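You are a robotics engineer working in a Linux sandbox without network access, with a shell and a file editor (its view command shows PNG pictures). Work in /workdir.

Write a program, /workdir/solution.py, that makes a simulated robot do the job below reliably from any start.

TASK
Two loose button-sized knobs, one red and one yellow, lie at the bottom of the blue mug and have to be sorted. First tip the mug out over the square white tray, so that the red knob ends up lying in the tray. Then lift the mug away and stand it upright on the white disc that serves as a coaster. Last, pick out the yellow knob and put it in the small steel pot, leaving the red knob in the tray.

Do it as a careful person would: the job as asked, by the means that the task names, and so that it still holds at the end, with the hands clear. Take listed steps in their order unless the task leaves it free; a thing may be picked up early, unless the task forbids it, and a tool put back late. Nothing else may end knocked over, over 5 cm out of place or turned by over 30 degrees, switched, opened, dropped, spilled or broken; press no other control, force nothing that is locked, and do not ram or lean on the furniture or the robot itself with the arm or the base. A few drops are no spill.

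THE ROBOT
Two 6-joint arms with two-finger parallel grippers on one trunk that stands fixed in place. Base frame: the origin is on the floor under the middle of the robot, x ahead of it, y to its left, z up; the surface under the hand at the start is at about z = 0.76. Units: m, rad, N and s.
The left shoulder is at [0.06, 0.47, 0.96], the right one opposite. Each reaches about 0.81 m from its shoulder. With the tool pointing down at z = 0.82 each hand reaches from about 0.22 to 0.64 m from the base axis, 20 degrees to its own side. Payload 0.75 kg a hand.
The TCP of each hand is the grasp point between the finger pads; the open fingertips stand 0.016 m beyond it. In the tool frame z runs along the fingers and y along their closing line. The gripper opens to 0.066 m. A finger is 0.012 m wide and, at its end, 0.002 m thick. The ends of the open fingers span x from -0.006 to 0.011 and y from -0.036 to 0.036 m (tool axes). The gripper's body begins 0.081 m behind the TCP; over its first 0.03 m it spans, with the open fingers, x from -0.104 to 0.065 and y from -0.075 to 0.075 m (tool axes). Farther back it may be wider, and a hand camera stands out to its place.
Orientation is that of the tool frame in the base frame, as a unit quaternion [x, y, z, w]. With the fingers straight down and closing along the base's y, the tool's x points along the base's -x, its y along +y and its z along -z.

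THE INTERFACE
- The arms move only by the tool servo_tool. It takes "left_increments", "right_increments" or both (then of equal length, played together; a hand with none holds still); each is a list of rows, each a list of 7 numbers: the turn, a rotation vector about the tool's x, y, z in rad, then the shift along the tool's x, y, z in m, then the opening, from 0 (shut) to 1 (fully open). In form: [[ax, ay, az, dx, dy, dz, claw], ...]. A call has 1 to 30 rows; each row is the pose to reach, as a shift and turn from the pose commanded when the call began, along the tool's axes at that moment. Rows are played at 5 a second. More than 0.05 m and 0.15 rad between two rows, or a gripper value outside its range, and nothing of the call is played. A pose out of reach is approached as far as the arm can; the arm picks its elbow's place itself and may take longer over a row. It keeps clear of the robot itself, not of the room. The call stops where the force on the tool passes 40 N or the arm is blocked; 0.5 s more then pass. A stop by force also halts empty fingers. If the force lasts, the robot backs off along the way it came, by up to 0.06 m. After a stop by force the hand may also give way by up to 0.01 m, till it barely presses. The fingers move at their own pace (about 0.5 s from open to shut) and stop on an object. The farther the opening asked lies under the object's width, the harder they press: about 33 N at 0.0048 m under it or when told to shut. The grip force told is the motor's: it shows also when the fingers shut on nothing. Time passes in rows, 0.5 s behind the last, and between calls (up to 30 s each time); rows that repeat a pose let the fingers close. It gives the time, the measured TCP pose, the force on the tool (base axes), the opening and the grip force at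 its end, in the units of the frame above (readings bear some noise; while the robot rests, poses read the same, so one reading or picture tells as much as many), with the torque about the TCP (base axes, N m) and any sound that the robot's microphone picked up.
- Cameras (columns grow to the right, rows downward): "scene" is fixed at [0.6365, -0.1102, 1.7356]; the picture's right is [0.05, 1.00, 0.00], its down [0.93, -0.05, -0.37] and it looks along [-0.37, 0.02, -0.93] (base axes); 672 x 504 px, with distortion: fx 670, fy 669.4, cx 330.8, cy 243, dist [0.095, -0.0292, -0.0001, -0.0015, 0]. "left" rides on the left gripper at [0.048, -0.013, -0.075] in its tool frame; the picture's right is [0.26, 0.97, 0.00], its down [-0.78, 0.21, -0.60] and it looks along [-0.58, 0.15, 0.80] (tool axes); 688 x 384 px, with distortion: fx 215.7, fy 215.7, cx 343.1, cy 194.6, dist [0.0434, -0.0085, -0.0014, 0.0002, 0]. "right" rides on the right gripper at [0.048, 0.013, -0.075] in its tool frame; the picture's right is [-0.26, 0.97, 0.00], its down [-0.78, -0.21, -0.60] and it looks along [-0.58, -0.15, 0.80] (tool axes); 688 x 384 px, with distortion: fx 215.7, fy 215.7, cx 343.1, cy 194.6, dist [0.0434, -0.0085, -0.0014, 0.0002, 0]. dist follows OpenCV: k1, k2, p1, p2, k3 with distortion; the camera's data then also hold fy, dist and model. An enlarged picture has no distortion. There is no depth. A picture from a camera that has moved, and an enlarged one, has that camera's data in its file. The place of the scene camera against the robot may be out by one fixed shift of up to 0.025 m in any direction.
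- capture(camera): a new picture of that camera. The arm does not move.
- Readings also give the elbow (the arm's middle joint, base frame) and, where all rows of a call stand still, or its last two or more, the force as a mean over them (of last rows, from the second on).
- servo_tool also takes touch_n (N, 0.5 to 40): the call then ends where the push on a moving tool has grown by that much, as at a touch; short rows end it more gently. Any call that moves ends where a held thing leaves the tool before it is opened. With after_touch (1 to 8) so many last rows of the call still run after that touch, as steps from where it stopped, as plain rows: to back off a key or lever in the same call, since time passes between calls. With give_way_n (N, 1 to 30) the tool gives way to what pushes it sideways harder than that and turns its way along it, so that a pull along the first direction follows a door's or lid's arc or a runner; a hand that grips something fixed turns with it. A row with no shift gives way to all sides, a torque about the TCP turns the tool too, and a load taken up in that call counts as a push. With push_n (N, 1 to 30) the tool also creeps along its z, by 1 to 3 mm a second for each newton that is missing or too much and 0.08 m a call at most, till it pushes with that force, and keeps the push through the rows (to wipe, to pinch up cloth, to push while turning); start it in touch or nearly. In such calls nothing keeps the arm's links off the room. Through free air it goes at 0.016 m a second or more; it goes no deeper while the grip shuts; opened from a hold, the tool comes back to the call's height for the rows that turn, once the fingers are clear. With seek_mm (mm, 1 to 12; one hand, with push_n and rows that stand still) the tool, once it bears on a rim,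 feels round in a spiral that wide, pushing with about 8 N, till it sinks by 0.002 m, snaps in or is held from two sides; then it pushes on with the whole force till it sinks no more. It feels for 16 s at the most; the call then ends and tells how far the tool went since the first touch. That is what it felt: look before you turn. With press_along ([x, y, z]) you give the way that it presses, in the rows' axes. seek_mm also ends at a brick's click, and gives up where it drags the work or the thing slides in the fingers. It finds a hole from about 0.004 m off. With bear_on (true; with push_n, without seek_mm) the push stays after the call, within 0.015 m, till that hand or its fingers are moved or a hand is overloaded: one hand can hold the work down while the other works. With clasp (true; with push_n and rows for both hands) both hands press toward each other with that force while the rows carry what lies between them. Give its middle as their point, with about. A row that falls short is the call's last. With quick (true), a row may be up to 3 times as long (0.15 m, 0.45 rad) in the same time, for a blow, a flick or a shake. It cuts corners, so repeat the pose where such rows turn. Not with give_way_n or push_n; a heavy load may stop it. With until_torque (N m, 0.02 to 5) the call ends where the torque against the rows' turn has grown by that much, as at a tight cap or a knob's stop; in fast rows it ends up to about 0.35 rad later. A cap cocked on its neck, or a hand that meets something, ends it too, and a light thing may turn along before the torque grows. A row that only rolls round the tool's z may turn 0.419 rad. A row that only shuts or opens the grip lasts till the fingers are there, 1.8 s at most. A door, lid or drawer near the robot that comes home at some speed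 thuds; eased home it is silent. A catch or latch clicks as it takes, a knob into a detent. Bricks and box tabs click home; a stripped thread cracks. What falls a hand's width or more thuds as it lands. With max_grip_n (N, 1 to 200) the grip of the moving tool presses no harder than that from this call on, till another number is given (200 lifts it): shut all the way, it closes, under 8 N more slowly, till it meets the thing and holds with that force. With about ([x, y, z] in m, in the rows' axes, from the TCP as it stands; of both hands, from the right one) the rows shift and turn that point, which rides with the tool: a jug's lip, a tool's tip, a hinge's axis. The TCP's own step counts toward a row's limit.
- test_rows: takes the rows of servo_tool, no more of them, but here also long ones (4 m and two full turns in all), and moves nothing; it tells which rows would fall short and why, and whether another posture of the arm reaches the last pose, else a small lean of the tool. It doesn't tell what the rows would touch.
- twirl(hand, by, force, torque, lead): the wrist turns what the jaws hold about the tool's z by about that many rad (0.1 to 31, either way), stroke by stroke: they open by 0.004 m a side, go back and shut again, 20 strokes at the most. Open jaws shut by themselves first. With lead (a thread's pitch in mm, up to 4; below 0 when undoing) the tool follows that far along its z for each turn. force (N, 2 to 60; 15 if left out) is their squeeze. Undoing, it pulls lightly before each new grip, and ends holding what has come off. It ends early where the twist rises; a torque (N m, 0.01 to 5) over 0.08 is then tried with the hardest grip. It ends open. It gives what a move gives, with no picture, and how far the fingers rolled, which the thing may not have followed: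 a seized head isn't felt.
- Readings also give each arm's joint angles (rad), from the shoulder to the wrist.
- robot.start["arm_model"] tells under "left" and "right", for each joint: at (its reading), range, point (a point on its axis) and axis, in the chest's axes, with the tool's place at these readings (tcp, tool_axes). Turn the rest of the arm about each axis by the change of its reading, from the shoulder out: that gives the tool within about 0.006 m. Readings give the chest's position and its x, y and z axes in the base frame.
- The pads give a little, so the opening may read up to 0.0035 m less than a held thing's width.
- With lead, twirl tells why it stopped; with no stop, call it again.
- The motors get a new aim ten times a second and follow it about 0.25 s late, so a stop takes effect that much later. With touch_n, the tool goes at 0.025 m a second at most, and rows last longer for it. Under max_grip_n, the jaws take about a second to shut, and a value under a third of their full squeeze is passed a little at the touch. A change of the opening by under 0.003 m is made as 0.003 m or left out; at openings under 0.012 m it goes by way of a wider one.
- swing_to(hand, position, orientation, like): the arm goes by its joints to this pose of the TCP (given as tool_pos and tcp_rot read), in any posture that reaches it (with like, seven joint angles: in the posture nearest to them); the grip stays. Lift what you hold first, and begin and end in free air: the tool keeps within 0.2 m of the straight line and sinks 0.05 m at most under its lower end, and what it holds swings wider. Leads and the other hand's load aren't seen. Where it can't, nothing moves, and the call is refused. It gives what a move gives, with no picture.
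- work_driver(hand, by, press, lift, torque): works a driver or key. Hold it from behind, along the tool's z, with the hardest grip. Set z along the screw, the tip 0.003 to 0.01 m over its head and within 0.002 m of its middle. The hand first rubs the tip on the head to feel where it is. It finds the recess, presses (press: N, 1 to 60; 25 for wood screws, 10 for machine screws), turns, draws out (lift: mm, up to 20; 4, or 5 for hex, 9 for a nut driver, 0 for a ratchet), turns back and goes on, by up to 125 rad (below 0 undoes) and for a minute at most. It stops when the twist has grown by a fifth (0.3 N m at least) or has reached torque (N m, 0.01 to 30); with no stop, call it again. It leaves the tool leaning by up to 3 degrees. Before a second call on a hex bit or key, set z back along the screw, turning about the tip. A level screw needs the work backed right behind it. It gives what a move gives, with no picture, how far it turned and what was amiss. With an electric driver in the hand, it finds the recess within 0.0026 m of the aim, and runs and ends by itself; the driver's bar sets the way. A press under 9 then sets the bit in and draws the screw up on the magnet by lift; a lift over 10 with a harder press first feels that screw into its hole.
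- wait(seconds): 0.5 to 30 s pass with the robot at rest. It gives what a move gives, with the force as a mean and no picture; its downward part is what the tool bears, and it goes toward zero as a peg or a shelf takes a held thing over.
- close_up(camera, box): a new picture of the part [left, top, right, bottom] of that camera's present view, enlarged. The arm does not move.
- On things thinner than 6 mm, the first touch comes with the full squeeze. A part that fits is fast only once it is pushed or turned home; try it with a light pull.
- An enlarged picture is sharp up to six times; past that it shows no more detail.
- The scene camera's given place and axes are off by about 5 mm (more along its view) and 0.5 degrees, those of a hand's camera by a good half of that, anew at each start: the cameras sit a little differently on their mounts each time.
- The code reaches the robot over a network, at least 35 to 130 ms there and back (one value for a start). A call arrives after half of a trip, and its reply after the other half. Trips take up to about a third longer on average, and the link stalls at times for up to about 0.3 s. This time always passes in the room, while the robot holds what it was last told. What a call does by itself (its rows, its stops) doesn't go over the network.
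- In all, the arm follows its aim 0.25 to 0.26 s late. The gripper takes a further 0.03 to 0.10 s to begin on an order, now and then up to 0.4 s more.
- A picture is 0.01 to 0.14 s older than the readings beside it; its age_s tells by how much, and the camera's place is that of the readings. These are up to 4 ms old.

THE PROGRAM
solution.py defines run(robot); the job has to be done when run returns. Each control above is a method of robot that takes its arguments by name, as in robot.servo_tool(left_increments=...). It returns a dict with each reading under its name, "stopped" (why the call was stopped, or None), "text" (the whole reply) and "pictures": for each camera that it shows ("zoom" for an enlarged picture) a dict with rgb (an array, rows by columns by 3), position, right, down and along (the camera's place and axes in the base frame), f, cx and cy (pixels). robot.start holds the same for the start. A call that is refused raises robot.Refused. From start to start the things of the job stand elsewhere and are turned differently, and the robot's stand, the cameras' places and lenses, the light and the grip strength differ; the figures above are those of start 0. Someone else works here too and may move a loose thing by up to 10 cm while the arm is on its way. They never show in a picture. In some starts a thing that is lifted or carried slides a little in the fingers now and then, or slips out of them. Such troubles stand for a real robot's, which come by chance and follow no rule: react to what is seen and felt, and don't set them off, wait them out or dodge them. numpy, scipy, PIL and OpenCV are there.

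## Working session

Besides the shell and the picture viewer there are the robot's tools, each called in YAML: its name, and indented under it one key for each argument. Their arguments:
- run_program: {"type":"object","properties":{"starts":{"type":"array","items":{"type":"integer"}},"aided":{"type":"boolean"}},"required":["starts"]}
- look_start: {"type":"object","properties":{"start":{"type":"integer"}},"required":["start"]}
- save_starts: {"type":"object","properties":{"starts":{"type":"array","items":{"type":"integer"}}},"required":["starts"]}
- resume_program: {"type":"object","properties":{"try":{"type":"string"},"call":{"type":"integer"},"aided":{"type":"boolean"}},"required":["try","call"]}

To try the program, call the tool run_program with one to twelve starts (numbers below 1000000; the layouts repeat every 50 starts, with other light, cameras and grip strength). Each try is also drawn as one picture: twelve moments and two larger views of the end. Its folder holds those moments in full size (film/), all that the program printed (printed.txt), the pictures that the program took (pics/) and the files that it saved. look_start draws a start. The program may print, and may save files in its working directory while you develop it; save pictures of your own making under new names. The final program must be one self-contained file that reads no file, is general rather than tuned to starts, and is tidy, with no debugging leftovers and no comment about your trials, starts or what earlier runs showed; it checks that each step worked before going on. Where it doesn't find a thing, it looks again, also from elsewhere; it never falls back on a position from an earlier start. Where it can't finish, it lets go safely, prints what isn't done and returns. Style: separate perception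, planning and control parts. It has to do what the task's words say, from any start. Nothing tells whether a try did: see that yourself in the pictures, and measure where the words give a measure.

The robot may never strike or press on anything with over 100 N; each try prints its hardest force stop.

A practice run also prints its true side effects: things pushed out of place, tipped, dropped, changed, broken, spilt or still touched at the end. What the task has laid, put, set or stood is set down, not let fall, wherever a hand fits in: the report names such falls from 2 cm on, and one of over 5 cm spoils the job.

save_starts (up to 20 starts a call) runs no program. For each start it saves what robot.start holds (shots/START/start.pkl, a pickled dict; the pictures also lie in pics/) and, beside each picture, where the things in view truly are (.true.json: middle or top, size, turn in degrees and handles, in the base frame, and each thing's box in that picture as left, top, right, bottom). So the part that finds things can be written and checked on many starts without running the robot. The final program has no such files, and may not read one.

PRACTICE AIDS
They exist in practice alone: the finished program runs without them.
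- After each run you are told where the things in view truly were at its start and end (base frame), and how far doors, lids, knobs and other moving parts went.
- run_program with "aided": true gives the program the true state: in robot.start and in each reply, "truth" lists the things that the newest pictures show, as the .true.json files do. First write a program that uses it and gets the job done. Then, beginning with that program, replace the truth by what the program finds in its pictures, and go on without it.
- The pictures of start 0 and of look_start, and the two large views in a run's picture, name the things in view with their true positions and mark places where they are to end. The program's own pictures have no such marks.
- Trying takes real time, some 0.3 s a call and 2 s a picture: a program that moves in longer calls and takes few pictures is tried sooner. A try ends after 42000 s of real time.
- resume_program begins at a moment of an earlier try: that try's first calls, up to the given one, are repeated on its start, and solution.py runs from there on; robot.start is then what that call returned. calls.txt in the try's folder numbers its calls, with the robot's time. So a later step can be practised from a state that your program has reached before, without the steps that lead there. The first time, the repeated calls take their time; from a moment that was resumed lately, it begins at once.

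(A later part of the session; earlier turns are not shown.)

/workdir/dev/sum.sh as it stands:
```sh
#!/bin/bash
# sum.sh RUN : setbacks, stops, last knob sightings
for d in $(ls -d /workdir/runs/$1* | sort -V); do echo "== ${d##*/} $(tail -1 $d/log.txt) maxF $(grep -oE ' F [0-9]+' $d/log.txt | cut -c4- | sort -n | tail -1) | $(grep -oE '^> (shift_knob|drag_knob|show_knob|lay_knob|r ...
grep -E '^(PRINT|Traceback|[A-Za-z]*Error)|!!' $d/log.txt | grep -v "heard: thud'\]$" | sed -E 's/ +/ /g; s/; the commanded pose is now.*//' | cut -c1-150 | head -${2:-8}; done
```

run_program:
  starts: [2,3,4,5,6,7,8,9]
  aided: true

```text
start 2: the program ran to its end; ended at 258 s after 155 calls; force stops 0; side effects: none; picture: runs/020_start2/film.png
truly, at the start (base frame, m): mug middle [0.339, -0.292, 0.807], turned 69.0 degrees; badge tub middle [0.37, -0.09, 0.775], turned -90.0 degrees; spare knob middle [0.328, -0.319, 0.775], turned 69.0 degrees; badge tub top [0.37, -0.09, 0.763], turned -90.0 degrees; blank disc middle [0.43, 0.12, 0.761], turned -90.0 degrees; spare knob middle [0.336, -0.299, 0.775], turned 69.0 degrees; cleaning pot middle [0.331, 0.274, 0.803], turned 168.0 degrees; cassette recorder stop key middle [0.53, 0.043, 0.819], slid to -0.0 (shut 0.0, open 0.003); cassette recorder forward key middle [0.53, 0.074, 0.819], slid to -0.0 (shut 0.0, open 0.003); cassette recorder rewind key middle [0.53, 0.105, 0.819], slid to -0.0 (shut 0.0, open 0.003); cassette recorder play key middle [0.53, 0.136, 0.819], slid to -0.0 (shut 0.0, open 0.003); cassette recorder record key middle [0.53, 0.167, 0.819], slid to -0.0 (shut 0.0, open 0.003); cassette recorder level knob middle [0.583, 0.049, 0.825], turned to 135.0 degrees (shut 0.0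, open 270.0); mixer second channel fader middle [0.554, -0.119, 0.829], slid to 0.0 (shut 0.0, open 0.066); mixer first channel fader middle [0.587, -0.065, 0.829], slid to 0.033 (shut 0.0, open 0.066); mixer sixth channel fader middle [0.554, -0.335, 0.829], slid to 0.0 (shut 0.0, open 0.066)
truly, at the end (base frame, m): 
truly, parts that move: cassette recorder stop key slides from 0 (shut) to 3 (open) mm: -0 at the start, -0 to -0 on the way, -0 at the end; cassette recorder forward key slides from 0 (shut) to 3 (open) mm: -0 at the start, -0 to -0 on the way, -0 at the end; cassette recorder rewind key slides from 0 (shut) to 3 (open) mm: -0 at the start, -0 to -0 on the way, -0 at the end; cassette recorder play key slides from 0 (shut) to 3 (open) mm: -0 at the start, -0 to -0 on the way, -0 at the end; cassette recorder record key slides from 0 (shut) to 3 (open) mm: -0 at the start, -0 to -0 on the way, -0 at the end; cassette recorder level knob turns from 0 (shut) to 270 (open) degrees: 135 at the start, 135 to 135 on the way, 135 at the end; mixer second channel fader slides from 0 (shut) to 66 (open) mm: 0 at the start, 0 to 0 on the way, 0 at the end; mixer first channel fader slides from 0 (shut) to 66 (open) mm: 33 at the start, 33 to 33 on the way, 33 at the end

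start 3: the program ran to its end; ended at 186 s after 122 calls; force stops 0; side effects: none; picture: runs/020_start3/film.png
truly, at the start (base frame, m): mug middle [0.444, -0.315, 0.807], turned 145.0 degrees; badge tub middle [0.355, -0.048, 0.775], turned 87.0 degrees; spare knob middle [0.468, -0.331, 0.775], turned 145.0 degrees; badge tub top [0.355, -0.048, 0.763], turned 87.0 degrees; blank disc middle [0.43, 0.241, 0.761], turned -89.0 degrees; spare knob middle [0.45, -0.319, 0.775], turned 145.0 degrees; cleaning pot middle [0.273, 0.147, 0.803], turned -177.0 degrees; cassette recorder stop key middle [0.53, 0.093, 0.819], slid to -0.0 (shut 0.0, open 0.003); cassette recorder forward key middle [0.53, 0.124, 0.819], slid to -0.0 (shut 0.0, open 0.003); mixer second channel fader middle [0.554, -0.069, 0.829], slid to 0.0 (shut 0.0, open 0.066); cassette recorder rewind key middle [0.53, 0.155, 0.819], slid to -0.0 (shut 0.0, open 0.003); mixer third channel fader middle [0.554, -0.123, 0.829], slid to 0.0 (shut 0.0, open 0.066); mixer first channel fader middle [0.587, -0.015, 0.829], slid to 0.033 (shut 0.0, open 0.066); cassette recorder play key middle [0.53, 0.186, 0.819], slid to -0.0 (shut 0.0, open 0.003); cassette recorder level knob middle [0.583, 0.099, 0.825], turned to 135.0 degrees (shut 0.0, open 270.0); cassette recorder record key middle [0.53, 0.217, 0.819], slid to -0.0 (shut 0.0, open 0.003)
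truly, at the end (base frame, m): mug middle [0.41, 0.245, 0.809], turned 163.0 degrees; badge tub middle [0.349, -0.05, 0.775], turned 86.0 degrees; spare knob middle [0.301, 0.053, 0.773], turned 72.0 degrees; badge tub top [0.349, -0.05, 0.763], turned 86.0 degrees; blank disc middle [0.432, 0.239, 0.761], turned -90.0 degrees; spare knob middle [0.263, 0.146, 0.773], turned -111.0 degrees; cleaning pot middle [0.272, 0.145, 0.803], turned -177.0 degrees
truly, parts that move: cassette recorder stop key slides from 0 (shut) to 3 (open) mm: -0 at the start, -0 to -0 on the way, -0 at the end; cassette recorder forward key slides from 0 (shut) to 3 (open) mm: -0 at the start, -0 to -0 on the way, -0 at the end; mixer second channel fader slides from 0 (shut) to 66 (open) mm: 0 at the start, 0 to 0 on the way, 0 at the end; cassette recorder rewind key slides from 0 (shut) to 3 (open) mm: -0 at the start, -0 to -0 on the way, -0 at the end; mixer third channel fader slides from 0 (shut) to 66 (open) mm: 0 at the start, 0 to 0 on the way, 0 at the end; mixer first channel fader slides from 0 (shut) to 66 (open) mm: 33 at the start, 33 to 33 on the way, 33 at the end; cassette recorder play key slides from 0 (shut) to 3 (open) mm: -0 at the start, -0 to -0 on the way, -0 at the end; cassette recorder level knob turns from 0 (shut) to 270 (open) degrees: 135 at the start, 135 to 135 on the way, 135 at the end

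start 4: the program ran to its end; ended at 237 s after 143 calls; force stops 0; side effects: sonic pot was pushed out of place; picture: runs/020_start4/film.png
truly, at the start (base frame, m): mug middle [0.367, -0.353, 0.807], turned -4.0 degrees; badge tub middle [0.351, -0.062, 0.775], turned -7.0 degrees; spare knob middle [0.338, -0.351, 0.775], turned -3.0 degrees; badge tub top [0.351, -0.062, 0.763], turned -7.0 degrees; blank disc middle [0.427, 0.21, 0.761], turned -90.0 degrees; spare knob middle [0.36, -0.353, 0.775], turned -3.0 degrees; cleaning pot middle [0.301, 0.151, 0.803], turned 86.0 degrees; mixer sixth channel fader middle [0.554, -0.285, 0.829], slid to 0.0 (shut 0.0, open 0.066); mixer fifth channel fader middle [0.554, -0.231, 0.829], slid to 0.0 (shut 0.0, open 0.066); mixer fourth channel fader middle [0.554, -0.177, 0.829], slid to 0.0 (shut 0.0, open 0.066); cassette recorder stop key middle [0.53, 0.093, 0.819], slid to -0.0 (shut 0.0, open 0.003); mixer main fader middle [0.62, -0.368, 0.829], slid to 0.066 (shut 0.0, open 0.066); cassette recorder forward key middle [0.53, 0.124, 0.819], slid to -0.0 (shut 0.0, open 0.003); mixer second channel fader middle [0.554, -0.069, 0.829], slid to 0.0 (shut 0.0, open 0.066); drum machine first step key middle [0.529, -0.496, 0.808], slid to -0.0 (shut 0.0, open 0.003); mixer third channel fader middle [0.554, -0.123, 0.829], slid to 0.0 (shut 0.0, open 0.066)
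truly, at the end (base frame, m): mug middle [0.41, 0.216, 0.809], turned 144.0 degrees; badge tub middle [0.351, -0.062, 0.775], turned -7.0 degrees; spare knob middle [0.405, -0.041, 0.773], turned -167.0 degrees; badge tub top [0.351, -0.062, 0.763], turned -7.0 degrees; blank disc middle [0.431, 0.211, 0.761], turned -91.0 degrees; spare knob middle [0.323, 0.288, 0.772], turned -149.0 degrees; cleaning pot middle [0.325, 0.289, 0.803], turned 120.0 degrees
truly, parts that move: mixer sixth channel fader slides from 0 (shut) to 66 (open) mm: 0 at the start, 0 to 0 on the way, 0 at the end; mixer fifth channel fader slides from 0 (shut) to 66 (open) mm: 0 at the start, 0 to 0 on the way, 0 at the end; mixer fourth channel fader slides from 0 (shut) to 66 (open) mm: 0 at the start, 0 to 0 on the way, 0 at the end; cassette recorder stop key slides from 0 (shut) to 3 (open) mm: -0 at the start, -0 to -0 on the way, -0 at the end; mixer main fader slides from 0 (shut) to 66 (open) mm: 66 at the start, 66 to 66 on the way, 66 at the end; cassette recorder forward key slides from 0 (shut) to 3 (open) mm: -0 at the start, -0 to -0 on the way, -0 at the end; mixer second channel fader slides from 0 (shut) to 66 (open) mm: 0 at the start, 0 to 0 on the way, 0 at the end; drum machine first step key slides from 0 (shut) to 3 (open) mm: -0 at the start, -0 to -0 on the way, -0 at the end

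start 5: the program ran to its end; ended at 194 s after 139 calls; force stops 0; side effects: none; picture: runs/020_start5/film.png
truly, at the start (base frame, m): mug middle [0.334, -0.342, 0.807], turned -79.0 degrees; badge tub middle [0.377, -0.121, 0.775], turned -3.0 degrees; spare knob middle [0.328, -0.313, 0.775], turned -79.0 degrees; badge tub top [0.377, -0.121, 0.763], turned -3.0 degrees; blank disc middle [0.415, 0.156, 0.761], turned 5.0 degrees; spare knob middle [0.332, -0.335, 0.775], turned -79.0 degrees; cleaning pot middle [0.273, 0.186, 0.803], turned 5.0 degrees; cassette recorder stop key middle [0.53, 0.043, 0.819], slid to -0.0 (shut 0.0, open 0.003); cassette recorder forward key middle [0.53, 0.074, 0.819], slid to -0.0 (shut 0.0, open 0.003); cassette recorder rewind key middle [0.53, 0.105, 0.819], slid to -0.0 (shut 0.0, open 0.003); cassette recorder play key middle [0.53, 0.136, 0.819], slid to -0.0 (shut 0.0, open 0.003); mixer fifth channel fader middle [0.554, -0.281, 0.829], slid to 0.0 (shut 0.0, open 0.066); mixer sixth channel fader middle [0.554, -0.335, 0.829], slid to 0.0 (shut 0.0, open 0.066); cassette recorder record key middle [0.53, 0.167, 0.819], slid to -0.0 (shut 0.0, open 0.003); mixer fourth channel fader middle [0.554, -0.227, 0.829], slid to 0.0 (shut 0.0, open 0.066); cassette recorder level knob middle [0.583, 0.049, 0.825], turned to 135.0 degrees (shut 0.0, open 270.0)
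truly, at the end (base frame, m): mug middle [0.412, 0.17, 0.809], turned 93.0 degrees; badge tub middle [0.375, -0.126, 0.775], turned -3.0 degrees; spare knob middle [0.316, -0.04, 0.773], turned 49.0 degrees; badge tub top [0.375, -0.126, 0.763], turned -3.0 degrees; blank disc middle [0.415, 0.156, 0.761], turned 5.0 degrees; spare knob middle [0.267, 0.19, 0.772], turned -33.0 degrees; cleaning pot middle [0.274, 0.184, 0.803], turned 5.0 degrees
truly, parts that move: cassette recorder stop key slides from 0 (shut) to 3 (open) mm: -0 at the start, -0 to -0 on the way, -0 at the end; cassette recorder forward key slides from 0 (shut) to 3 (open) mm: -0 at the start, -0 to -0 on the way, -0 at the end; cassette recorder rewind key slides from 0 (shut) to 3 (open) mm: -0 at the start, -0 to -0 on the way, -0 at the end; cassette recorder play key slides from 0 (shut) to 3 (open) mm: -0 at the start, -0 to -0 on the way, -0 at the end; mixer fifth channel fader slides from 0 (shut) to 66 (open) mm: 0 at the start, 0 to 0 on the way, 0 at the end; mixer sixth channel fader slides from 0 (shut) to 66 (open) mm: 0 at the start, 0 to 0 on the way, 0 at the end; cassette recorder record key slides from 0 (shut) to 3 (open) mm: -0 at the start, -0 to -0 on the way, -0 at the end; mixer fourth channel fader slides from 0 (shut) to 66 (open) mm: 0 at the start, 0 to 0 on the way, 0 at the end

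start 6: the program ran to its end; ended at 209 s after 132 calls; force stops 0; side effects: none; picture: runs/020_start6/film.png
truly, at the start (base frame, m): mug middle [0.353, -0.292, 0.807], turned 55.0 degrees; badge tub middle [0.371, -0.072, 0.775], turned 92.0 degrees; spare knob middle [0.337, -0.316, 0.775], turned 55.0 degrees; badge tub top [0.371, -0.072, 0.763], turned 92.0 degrees; blank disc middle [0.43, 0.17, 0.761], turned -90.0 degrees; spare knob middle [0.349, -0.298, 0.775], turned 55.0 degrees; cleaning pot middle [0.31, 0.291, 0.803], turned -168.0 degrees; cassette recorder stop key middle [0.53, 0.093, 0.819], slid to -0.0 (shut 0.0, open 0.003); cassette recorder forward key middle [0.53, 0.124, 0.819], slid to -0.0 (shut 0.0, open 0.003); cassette recorder rewind key middle [0.53, 0.155, 0.819], slid to -0.0 (shut 0.0, open 0.003); mixer second channel fader middle [0.554, -0.069, 0.829], slid to 0.0 (shut 0.0, open 0.066); mixer first channel fader middle [0.587, -0.015, 0.829], slid to 0.033 (shut 0.0, open 0.066); cassette recorder play key middle [0.53, 0.186, 0.819], slid to -0.0 (shut 0.0, open 0.003); cassette recorder level knob middle [0.583, 0.099, 0.825], turned to 135.0 degrees (shut 0.0, open 270.0); mixer third channel fader middle [0.554, -0.123, 0.829], slid to 0.0 (shut 0.0, open 0.066); cassette recorder record key middle [0.53, 0.217, 0.819], slid to -0.0 (shut 0.0, open 0.003)
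truly, at the end (base frame, m): 
truly, parts that move: cassette recorder stop key slides from 0 (shut) to 3 (open) mm: -0 at the start, -0 to -0 on the way, -0 at the end; cassette recorder forward key slides from 0 (shut) to 3 (open) mm: -0 at the start, -0 to -0 on the way, -0 at the end; cassette recorder rewind key slides from 0 (shut) to 3 (open) mm: -0 at the start, -0 to -0 on the way, -0 at the end; mixer second channel fader slides from 0 (shut) to 66 (open) mm: 0 at the start, 0 to 0 on the way, 0 at the end; mixer first channel fader slides from 0 (shut) to 66 (open) mm: 33 at the start, 33 to 33 on the way, 33 at the end; cassette recorder play key slides from 0 (shut) to 3 (open) mm: -0 at the start, -0 to -0 on the way, -0 at the end; cassette recorder level knob turns from 0 (shut) to 270 (open) degrees: 135 at the start, 135 to 135 on the way, 135 at the end; mixer third channel fader slides from 0 (shut) to 66 (open) mm: 0 at the start, 0 to 0 on the way, 0 at the end

start 7: the program ran to its end; ended at 207 s after 135 calls; force stops 0; side effects: none; picture: runs/020_start7/film.png
truly, at the start (base frame, m): mug middle [0.362, -0.306, 0.807], turned -78.0 degrees; badge tub middle [0.367, -0.096, 0.775], turned 89.0 degrees; spare knob middle [0.356, -0.277, 0.775], turned -78.0 degrees; badge tub top [0.367, -0.096, 0.763], turned 89.0 degrees; blank disc middle [0.43, 0.17, 0.761], turned -90.0 degrees; spare knob middle [0.36, -0.299, 0.775], turned -78.0 degrees; cleaning pot middle [0.333, 0.298, 0.803], turned 28.0 degrees; cassette recorder stop key middle [0.53, 0.093, 0.819], slid to -0.0 (shut 0.0, open 0.003); cassette recorder forward key middle [0.53, 0.124, 0.819], slid to -0.0 (shut 0.0, open 0.003); cassette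 recorder rewind key middle [0.53, 0.155, 0.819], slid to -0.0 (shut 0.0, open 0.003); cassette recorder play key middle [0.53, 0.186, 0.819], slid to -0.0 (shut 0.0, open 0.003); cassette recorder level knob middle [0.583, 0.099, 0.825], turned to 135.0 degrees (shut 0.0, open 270.0); cassette recorder record key middle [0.53, 0.217, 0.819], slid to -0.0 (shut 0.0, open 0.003); mixer second channel fader middle [0.554, -0.069, 0.829], slid to 0.0 (shut 0.0, open 0.066); mixer first channel fader middle [0.587, -0.015, 0.829], slid to 0.033 (shut 0.0, open 0.066); mixer third channel fader middle [0.554, -0.123, 0.829], slid to 0.0 (shut 0.0, open 0.066)
truly, at the end (base frame, m): mug middle [0.423, 0.181, 0.809], turned 107.0 degrees; badge tub middle [0.367, -0.096, 0.775], turned 89.0 degrees; spare knob middle [0.334, -0.03, 0.773], turned 171.0 degrees; badge tub top [0.367, -0.096, 0.763], turned 89.0 degrees; blank disc middle [0.43, 0.169, 0.761], turned -90.0 degrees; spare knob middle [0.324, 0.292, 0.773], turned -95.0 degrees; cleaning pot middle [0.331, 0.296, 0.803], turned 29.0 degrees
truly, parts that move: cassette recorder stop key slides from 0 (shut) to 3 (open) mm: -0 at the start, -0 to -0 on the way, -0 at the end; cassette recorder forward key slides from 0 (shut) to 3 (open) mm: -0 at the start, -0 to -0 on the way, -0 at the end; cassette recorder rewind key slides from 0 (shut) to 3 (open) mm: -0 at the start, -0 to -0 on the way, -0 at the end; cassette recorder play key slides from 0 (shut) to 3 (open) mm: -0 at the start, -0 to -0 on the way, -0 at the end; cassette recorder level knob turns from 0 (shut) to 270 (open) degrees: 135 at the start, 135 to 135 on the way, 135 at the end; cassette recorder record key slides from 0 (shut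) to 3 (open) mm: -0 at the start, -0 to -0 on the way, -0 at the end; mixer second channel fader slides from 0 (shut) to 66 (open) mm: 0 at the start, 0 to 0 on the way, 0 at the end; mixer first channel fader slides from 0 (shut) to 66 (open) mm: 33 at the start, 33 to 33 on the way, 33 at the end

start 8: the program ran to its end; ended at 196 s after 126 calls; force stops 0; side effects: none; picture: runs/020_start8/film.png
truly, at the start (base frame, m): mug middle [0.448, -0.278, 0.807], turned -148.0 degrees; badge tub middle [0.348, -0.047, 0.775], turned -71.0 degrees; spare knob middle [0.472, -0.262, 0.775], turned -148.0 degrees; badge tub top [0.348, -0.047, 0.763], turned -71.0 degrees; blank disc middle [0.43, 0.22, 0.761], turned -90.0 degrees; spare knob middle [0.454, -0.274, 0.775], turned -148.0 degrees; cleaning pot middle [0.293, 0.218, 0.803], turned -98.0 degrees; mixer sixth channel fader middle [0.554, -0.235, 0.829], slid to 0.0 (shut 0.0, open 0.066); mixer fifth channel fader middle [0.554, -0.181, 0.829], slid to 0.0 (shut 0.0, open 0.066); mixer fourth channel fader middle [0.554, -0.127, 0.829], slid to 0.0 (shut 0.0, open 0.066); mixer third channel fader middle [0.554, -0.073, 0.829], slid to 0.0 (shut 0.0, open 0.066); mixer second channel fader middle [0.554, -0.019, 0.829], slid to 0.0 (shut 0.0, open 0.066); mixer main fader middle [0.62, -0.318, 0.829], slid to 0.066 (shut 0.0, open 0.066); cassette recorder stop key middle [0.53, 0.143, 0.819], slid to -0.0 (shut 0.0, open 0.003); mixer sixth channel mute switch middle [0.657, -0.235, 0.827], turned to -7.0 degrees (shut -7.0, open 7.0); drum machine first step key middle [0.529, -0.446, 0.808], slid to -0.0 (shut 0.0, open 0.003)
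truly, at the end (base frame, m): mug middle [0.42, 0.23, 0.809], turned 104.0 degrees; badge tub middle [0.346, -0.042, 0.775], turned -72.0 degrees; spare knob middle [0.342, -0.021, 0.773], turned -163.0 degrees; badge tub top [0.346, -0.042, 0.763], turned -72.0 degrees; blank disc middle [0.43, 0.22, 0.761], turned -90.0 degrees; spare knob middle [0.27, 0.211, 0.773], turned -153.0 degrees; cleaning pot middle [0.292, 0.219, 0.803], turned -98.0 degrees
truly, parts that move: mixer sixth channel fader slides from 0 (shut) to 66 (open) mm: 0 at the start, 0 to 0 on the way, 0 at the end; mixer fifth channel fader slides from 0 (shut) to 66 (open) mm: 0 at the start, 0 to 0 on the way, 0 at the end; mixer fourth channel fader slides from 0 (shut) to 66 (open) mm: 0 at the start, 0 to 0 on the way, 0 at the end; mixer third channel fader slides from 0 (shut) to 66 (open) mm: 0 at the start, 0 to 0 on the way, 0 at the end; mixer second channel fader slides from 0 (shut) to 66 (open) mm: 0 at the start, 0 to 0 on the way, 0 at the end; mixer main fader slides from 0 (shut) to 66 (open) mm: 66 at the start, 66 to 66 on the way, 66 at the end; cassette recorder stop key slides from 0 (shut) to 3 (open) mm: -0 at the start, -0 to -0 on the way, -0 at the end; mixer sixth channel mute switch turns from -7 (shut) to 7 (open) degrees: -7 at the start, -7 to -7 on the way, -7 at the end

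start 9: the program ran to its end; ended at 196 s after 136 calls; force stops 0; side effects: none; picture: runs/020_start9/film.png
truly, at the start (base frame, m): mug middle [0.462, -0.265, 0.807], turned -103.0 degrees; badge tub middle [0.359, -0.031, 0.775], turned -2.0 degrees; spare knob middle [0.468, -0.236, 0.775], turned -103.0 degrees; badge tub top [0.359, -0.031, 0.763], turned -2.0 degrees; blank disc middle [0.43, 0.22, 0.761], turned -90.0 degrees; spare knob middle [0.463, -0.258, 0.775], turned -103.0 degrees; cleaning pot middle [0.306, 0.251, 0.803], turned -156.0 degrees; cassette recorder stop key middle [0.53, 0.143, 0.819], slid to -0.0 (shut 0.0, open 0.003); cassette recorder forward key middle [0.53, 0.174, 0.819], slid to -0.0 (shut 0.0, open 0.003); cassette recorder rewind key middle [0.53, 0.205, 0.819], slid to -0.0 (shut 0.0, open 0.003); mixer second channel fader middle [0.554, -0.019, 0.829], slid to 0.0 (shut 0.0, open 0.066); cassette recorder play key middle [0.53, 0.236, 0.819], slid to -0.0 (shut 0.0, open 0.003); cassette recorder level knob middle [0.583, 0.149, 0.825], turned to 135.0 degrees (shut 0.0, open 270.0); mixer first channel fader middle [0.587, 0.035, 0.829], slid to 0.033 (shut 0.0, open 0.066); cassette recorder record key middle [0.53, 0.267, 0.819], slid to -0.0 (shut 0.0, open 0.003); mixer third channel fader middle [0.554, -0.073, 0.829], slid to 0.0 (shut 0.0, open 0.066)
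truly, at the end (base frame, m): 
truly, parts that move: cassette recorder stop key slides from 0 (shut) to 3 (open) mm: -0 at the start, -0 to -0 on the way, -0 at the end; cassette recorder forward key slides from 0 (shut) to 3 (open) mm: -0 at the start, -0 to -0 on the way, -0 at the end; cassette recorder rewind key slides from 0 (shut) to 3 (open) mm: -0 at the start, -0 to -0 on the way, -0 at the end; mixer second channel fader slides from 0 (shut) to 66 (open) mm: 0 at the start, 0 to 0 on the way, 0 at the end; cassette recorder play key slides from 0 (shut) to 3 (open) mm: -0 at the start, -0 to -0 on the way, -0 at the end; cassette recorder level knob turns from 0 (shut) to 270 (open) degrees: 135 at the start, 135 to 135 on the way, 135 at the end; mixer first channel fader slides from 0 (shut) to 66 (open) mm: 33 at the start, 33 to 33 on the way, 33 at the end; cassette recorder record key slides from 0 (shut) to 3 (open) mm: -0 at the start, -0 to -0 on the way, -0 at the end
```

```bash
cd /workdir; dev/sum.sh 020
```

```text
== 020_start2 END #155 t=258 maxF 34 | shift_knob drag_knob shift_knob drag_knob 
== 020_start3 END #122 t=186 maxF 34 | 
== 020_start4 END #143 t=237 maxF 33 | 
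 !! #67 t=114.5 None ['the left forearm leant on something, up to 21 N']
 !! #68 t=115.9 stopped in row 5 (left hand): the arm was blocked
PRINT #68 t=116 Trying again: the left arm can't get there.
== 020_start5 END #139 t=194 maxF 31 | 
== 020_start6 END #132 t=209 maxF 30 | 
== 020_start7 END #135 t=207 maxF 29 | 
== 020_start8 END #126 t=196 maxF 33 | 
== 020_start9 END #136 t=196 maxF 32 | 
```

```bash
cd /workdir && ls && ls dev dev/src && wc -l dev/src/*.py && ls runs | tail -20
```

```text
dev
pics
runs
shots
solution.py
start0
summ.py
dev:
__pycache__
build.sh
core0.py
drv.py
drv_keep.py
ed.py
errfit.py
exp.py
fing.py
fit0.py
lg.sh
lib.py
mont.py
pnp.py
replay.py
src
sum.sh
t_bias.py
t_edges.py
t_held.py
t_held2.py
t_held3.py
t_knob.py
t_knobcrop.py
t_knobview.py
t_rimbias.py
t_scene.py
t_shape.py
t_world.py
whole.py
wrap.py
x_stop.py

dev/src:
a_base.py
b_view.py
c_plan.py
d_control.py
e_job.py
  150 dev/src/a_base.py
  647 dev/src/b_view.py
  350 dev/src/c_plan.py
  162 dev/src/d_control.py
  445 dev/src/e_job.py
 1754 total
016_start3
016_start5
017_start0
017_start1
017_start2
017_start4
017_start6
017_start7
018_start0
018_start1
018_start6
019_start0
020_start2
020_start3
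020_start4
020_start5
020_start6
020_start7
020_start8
020_start9
```

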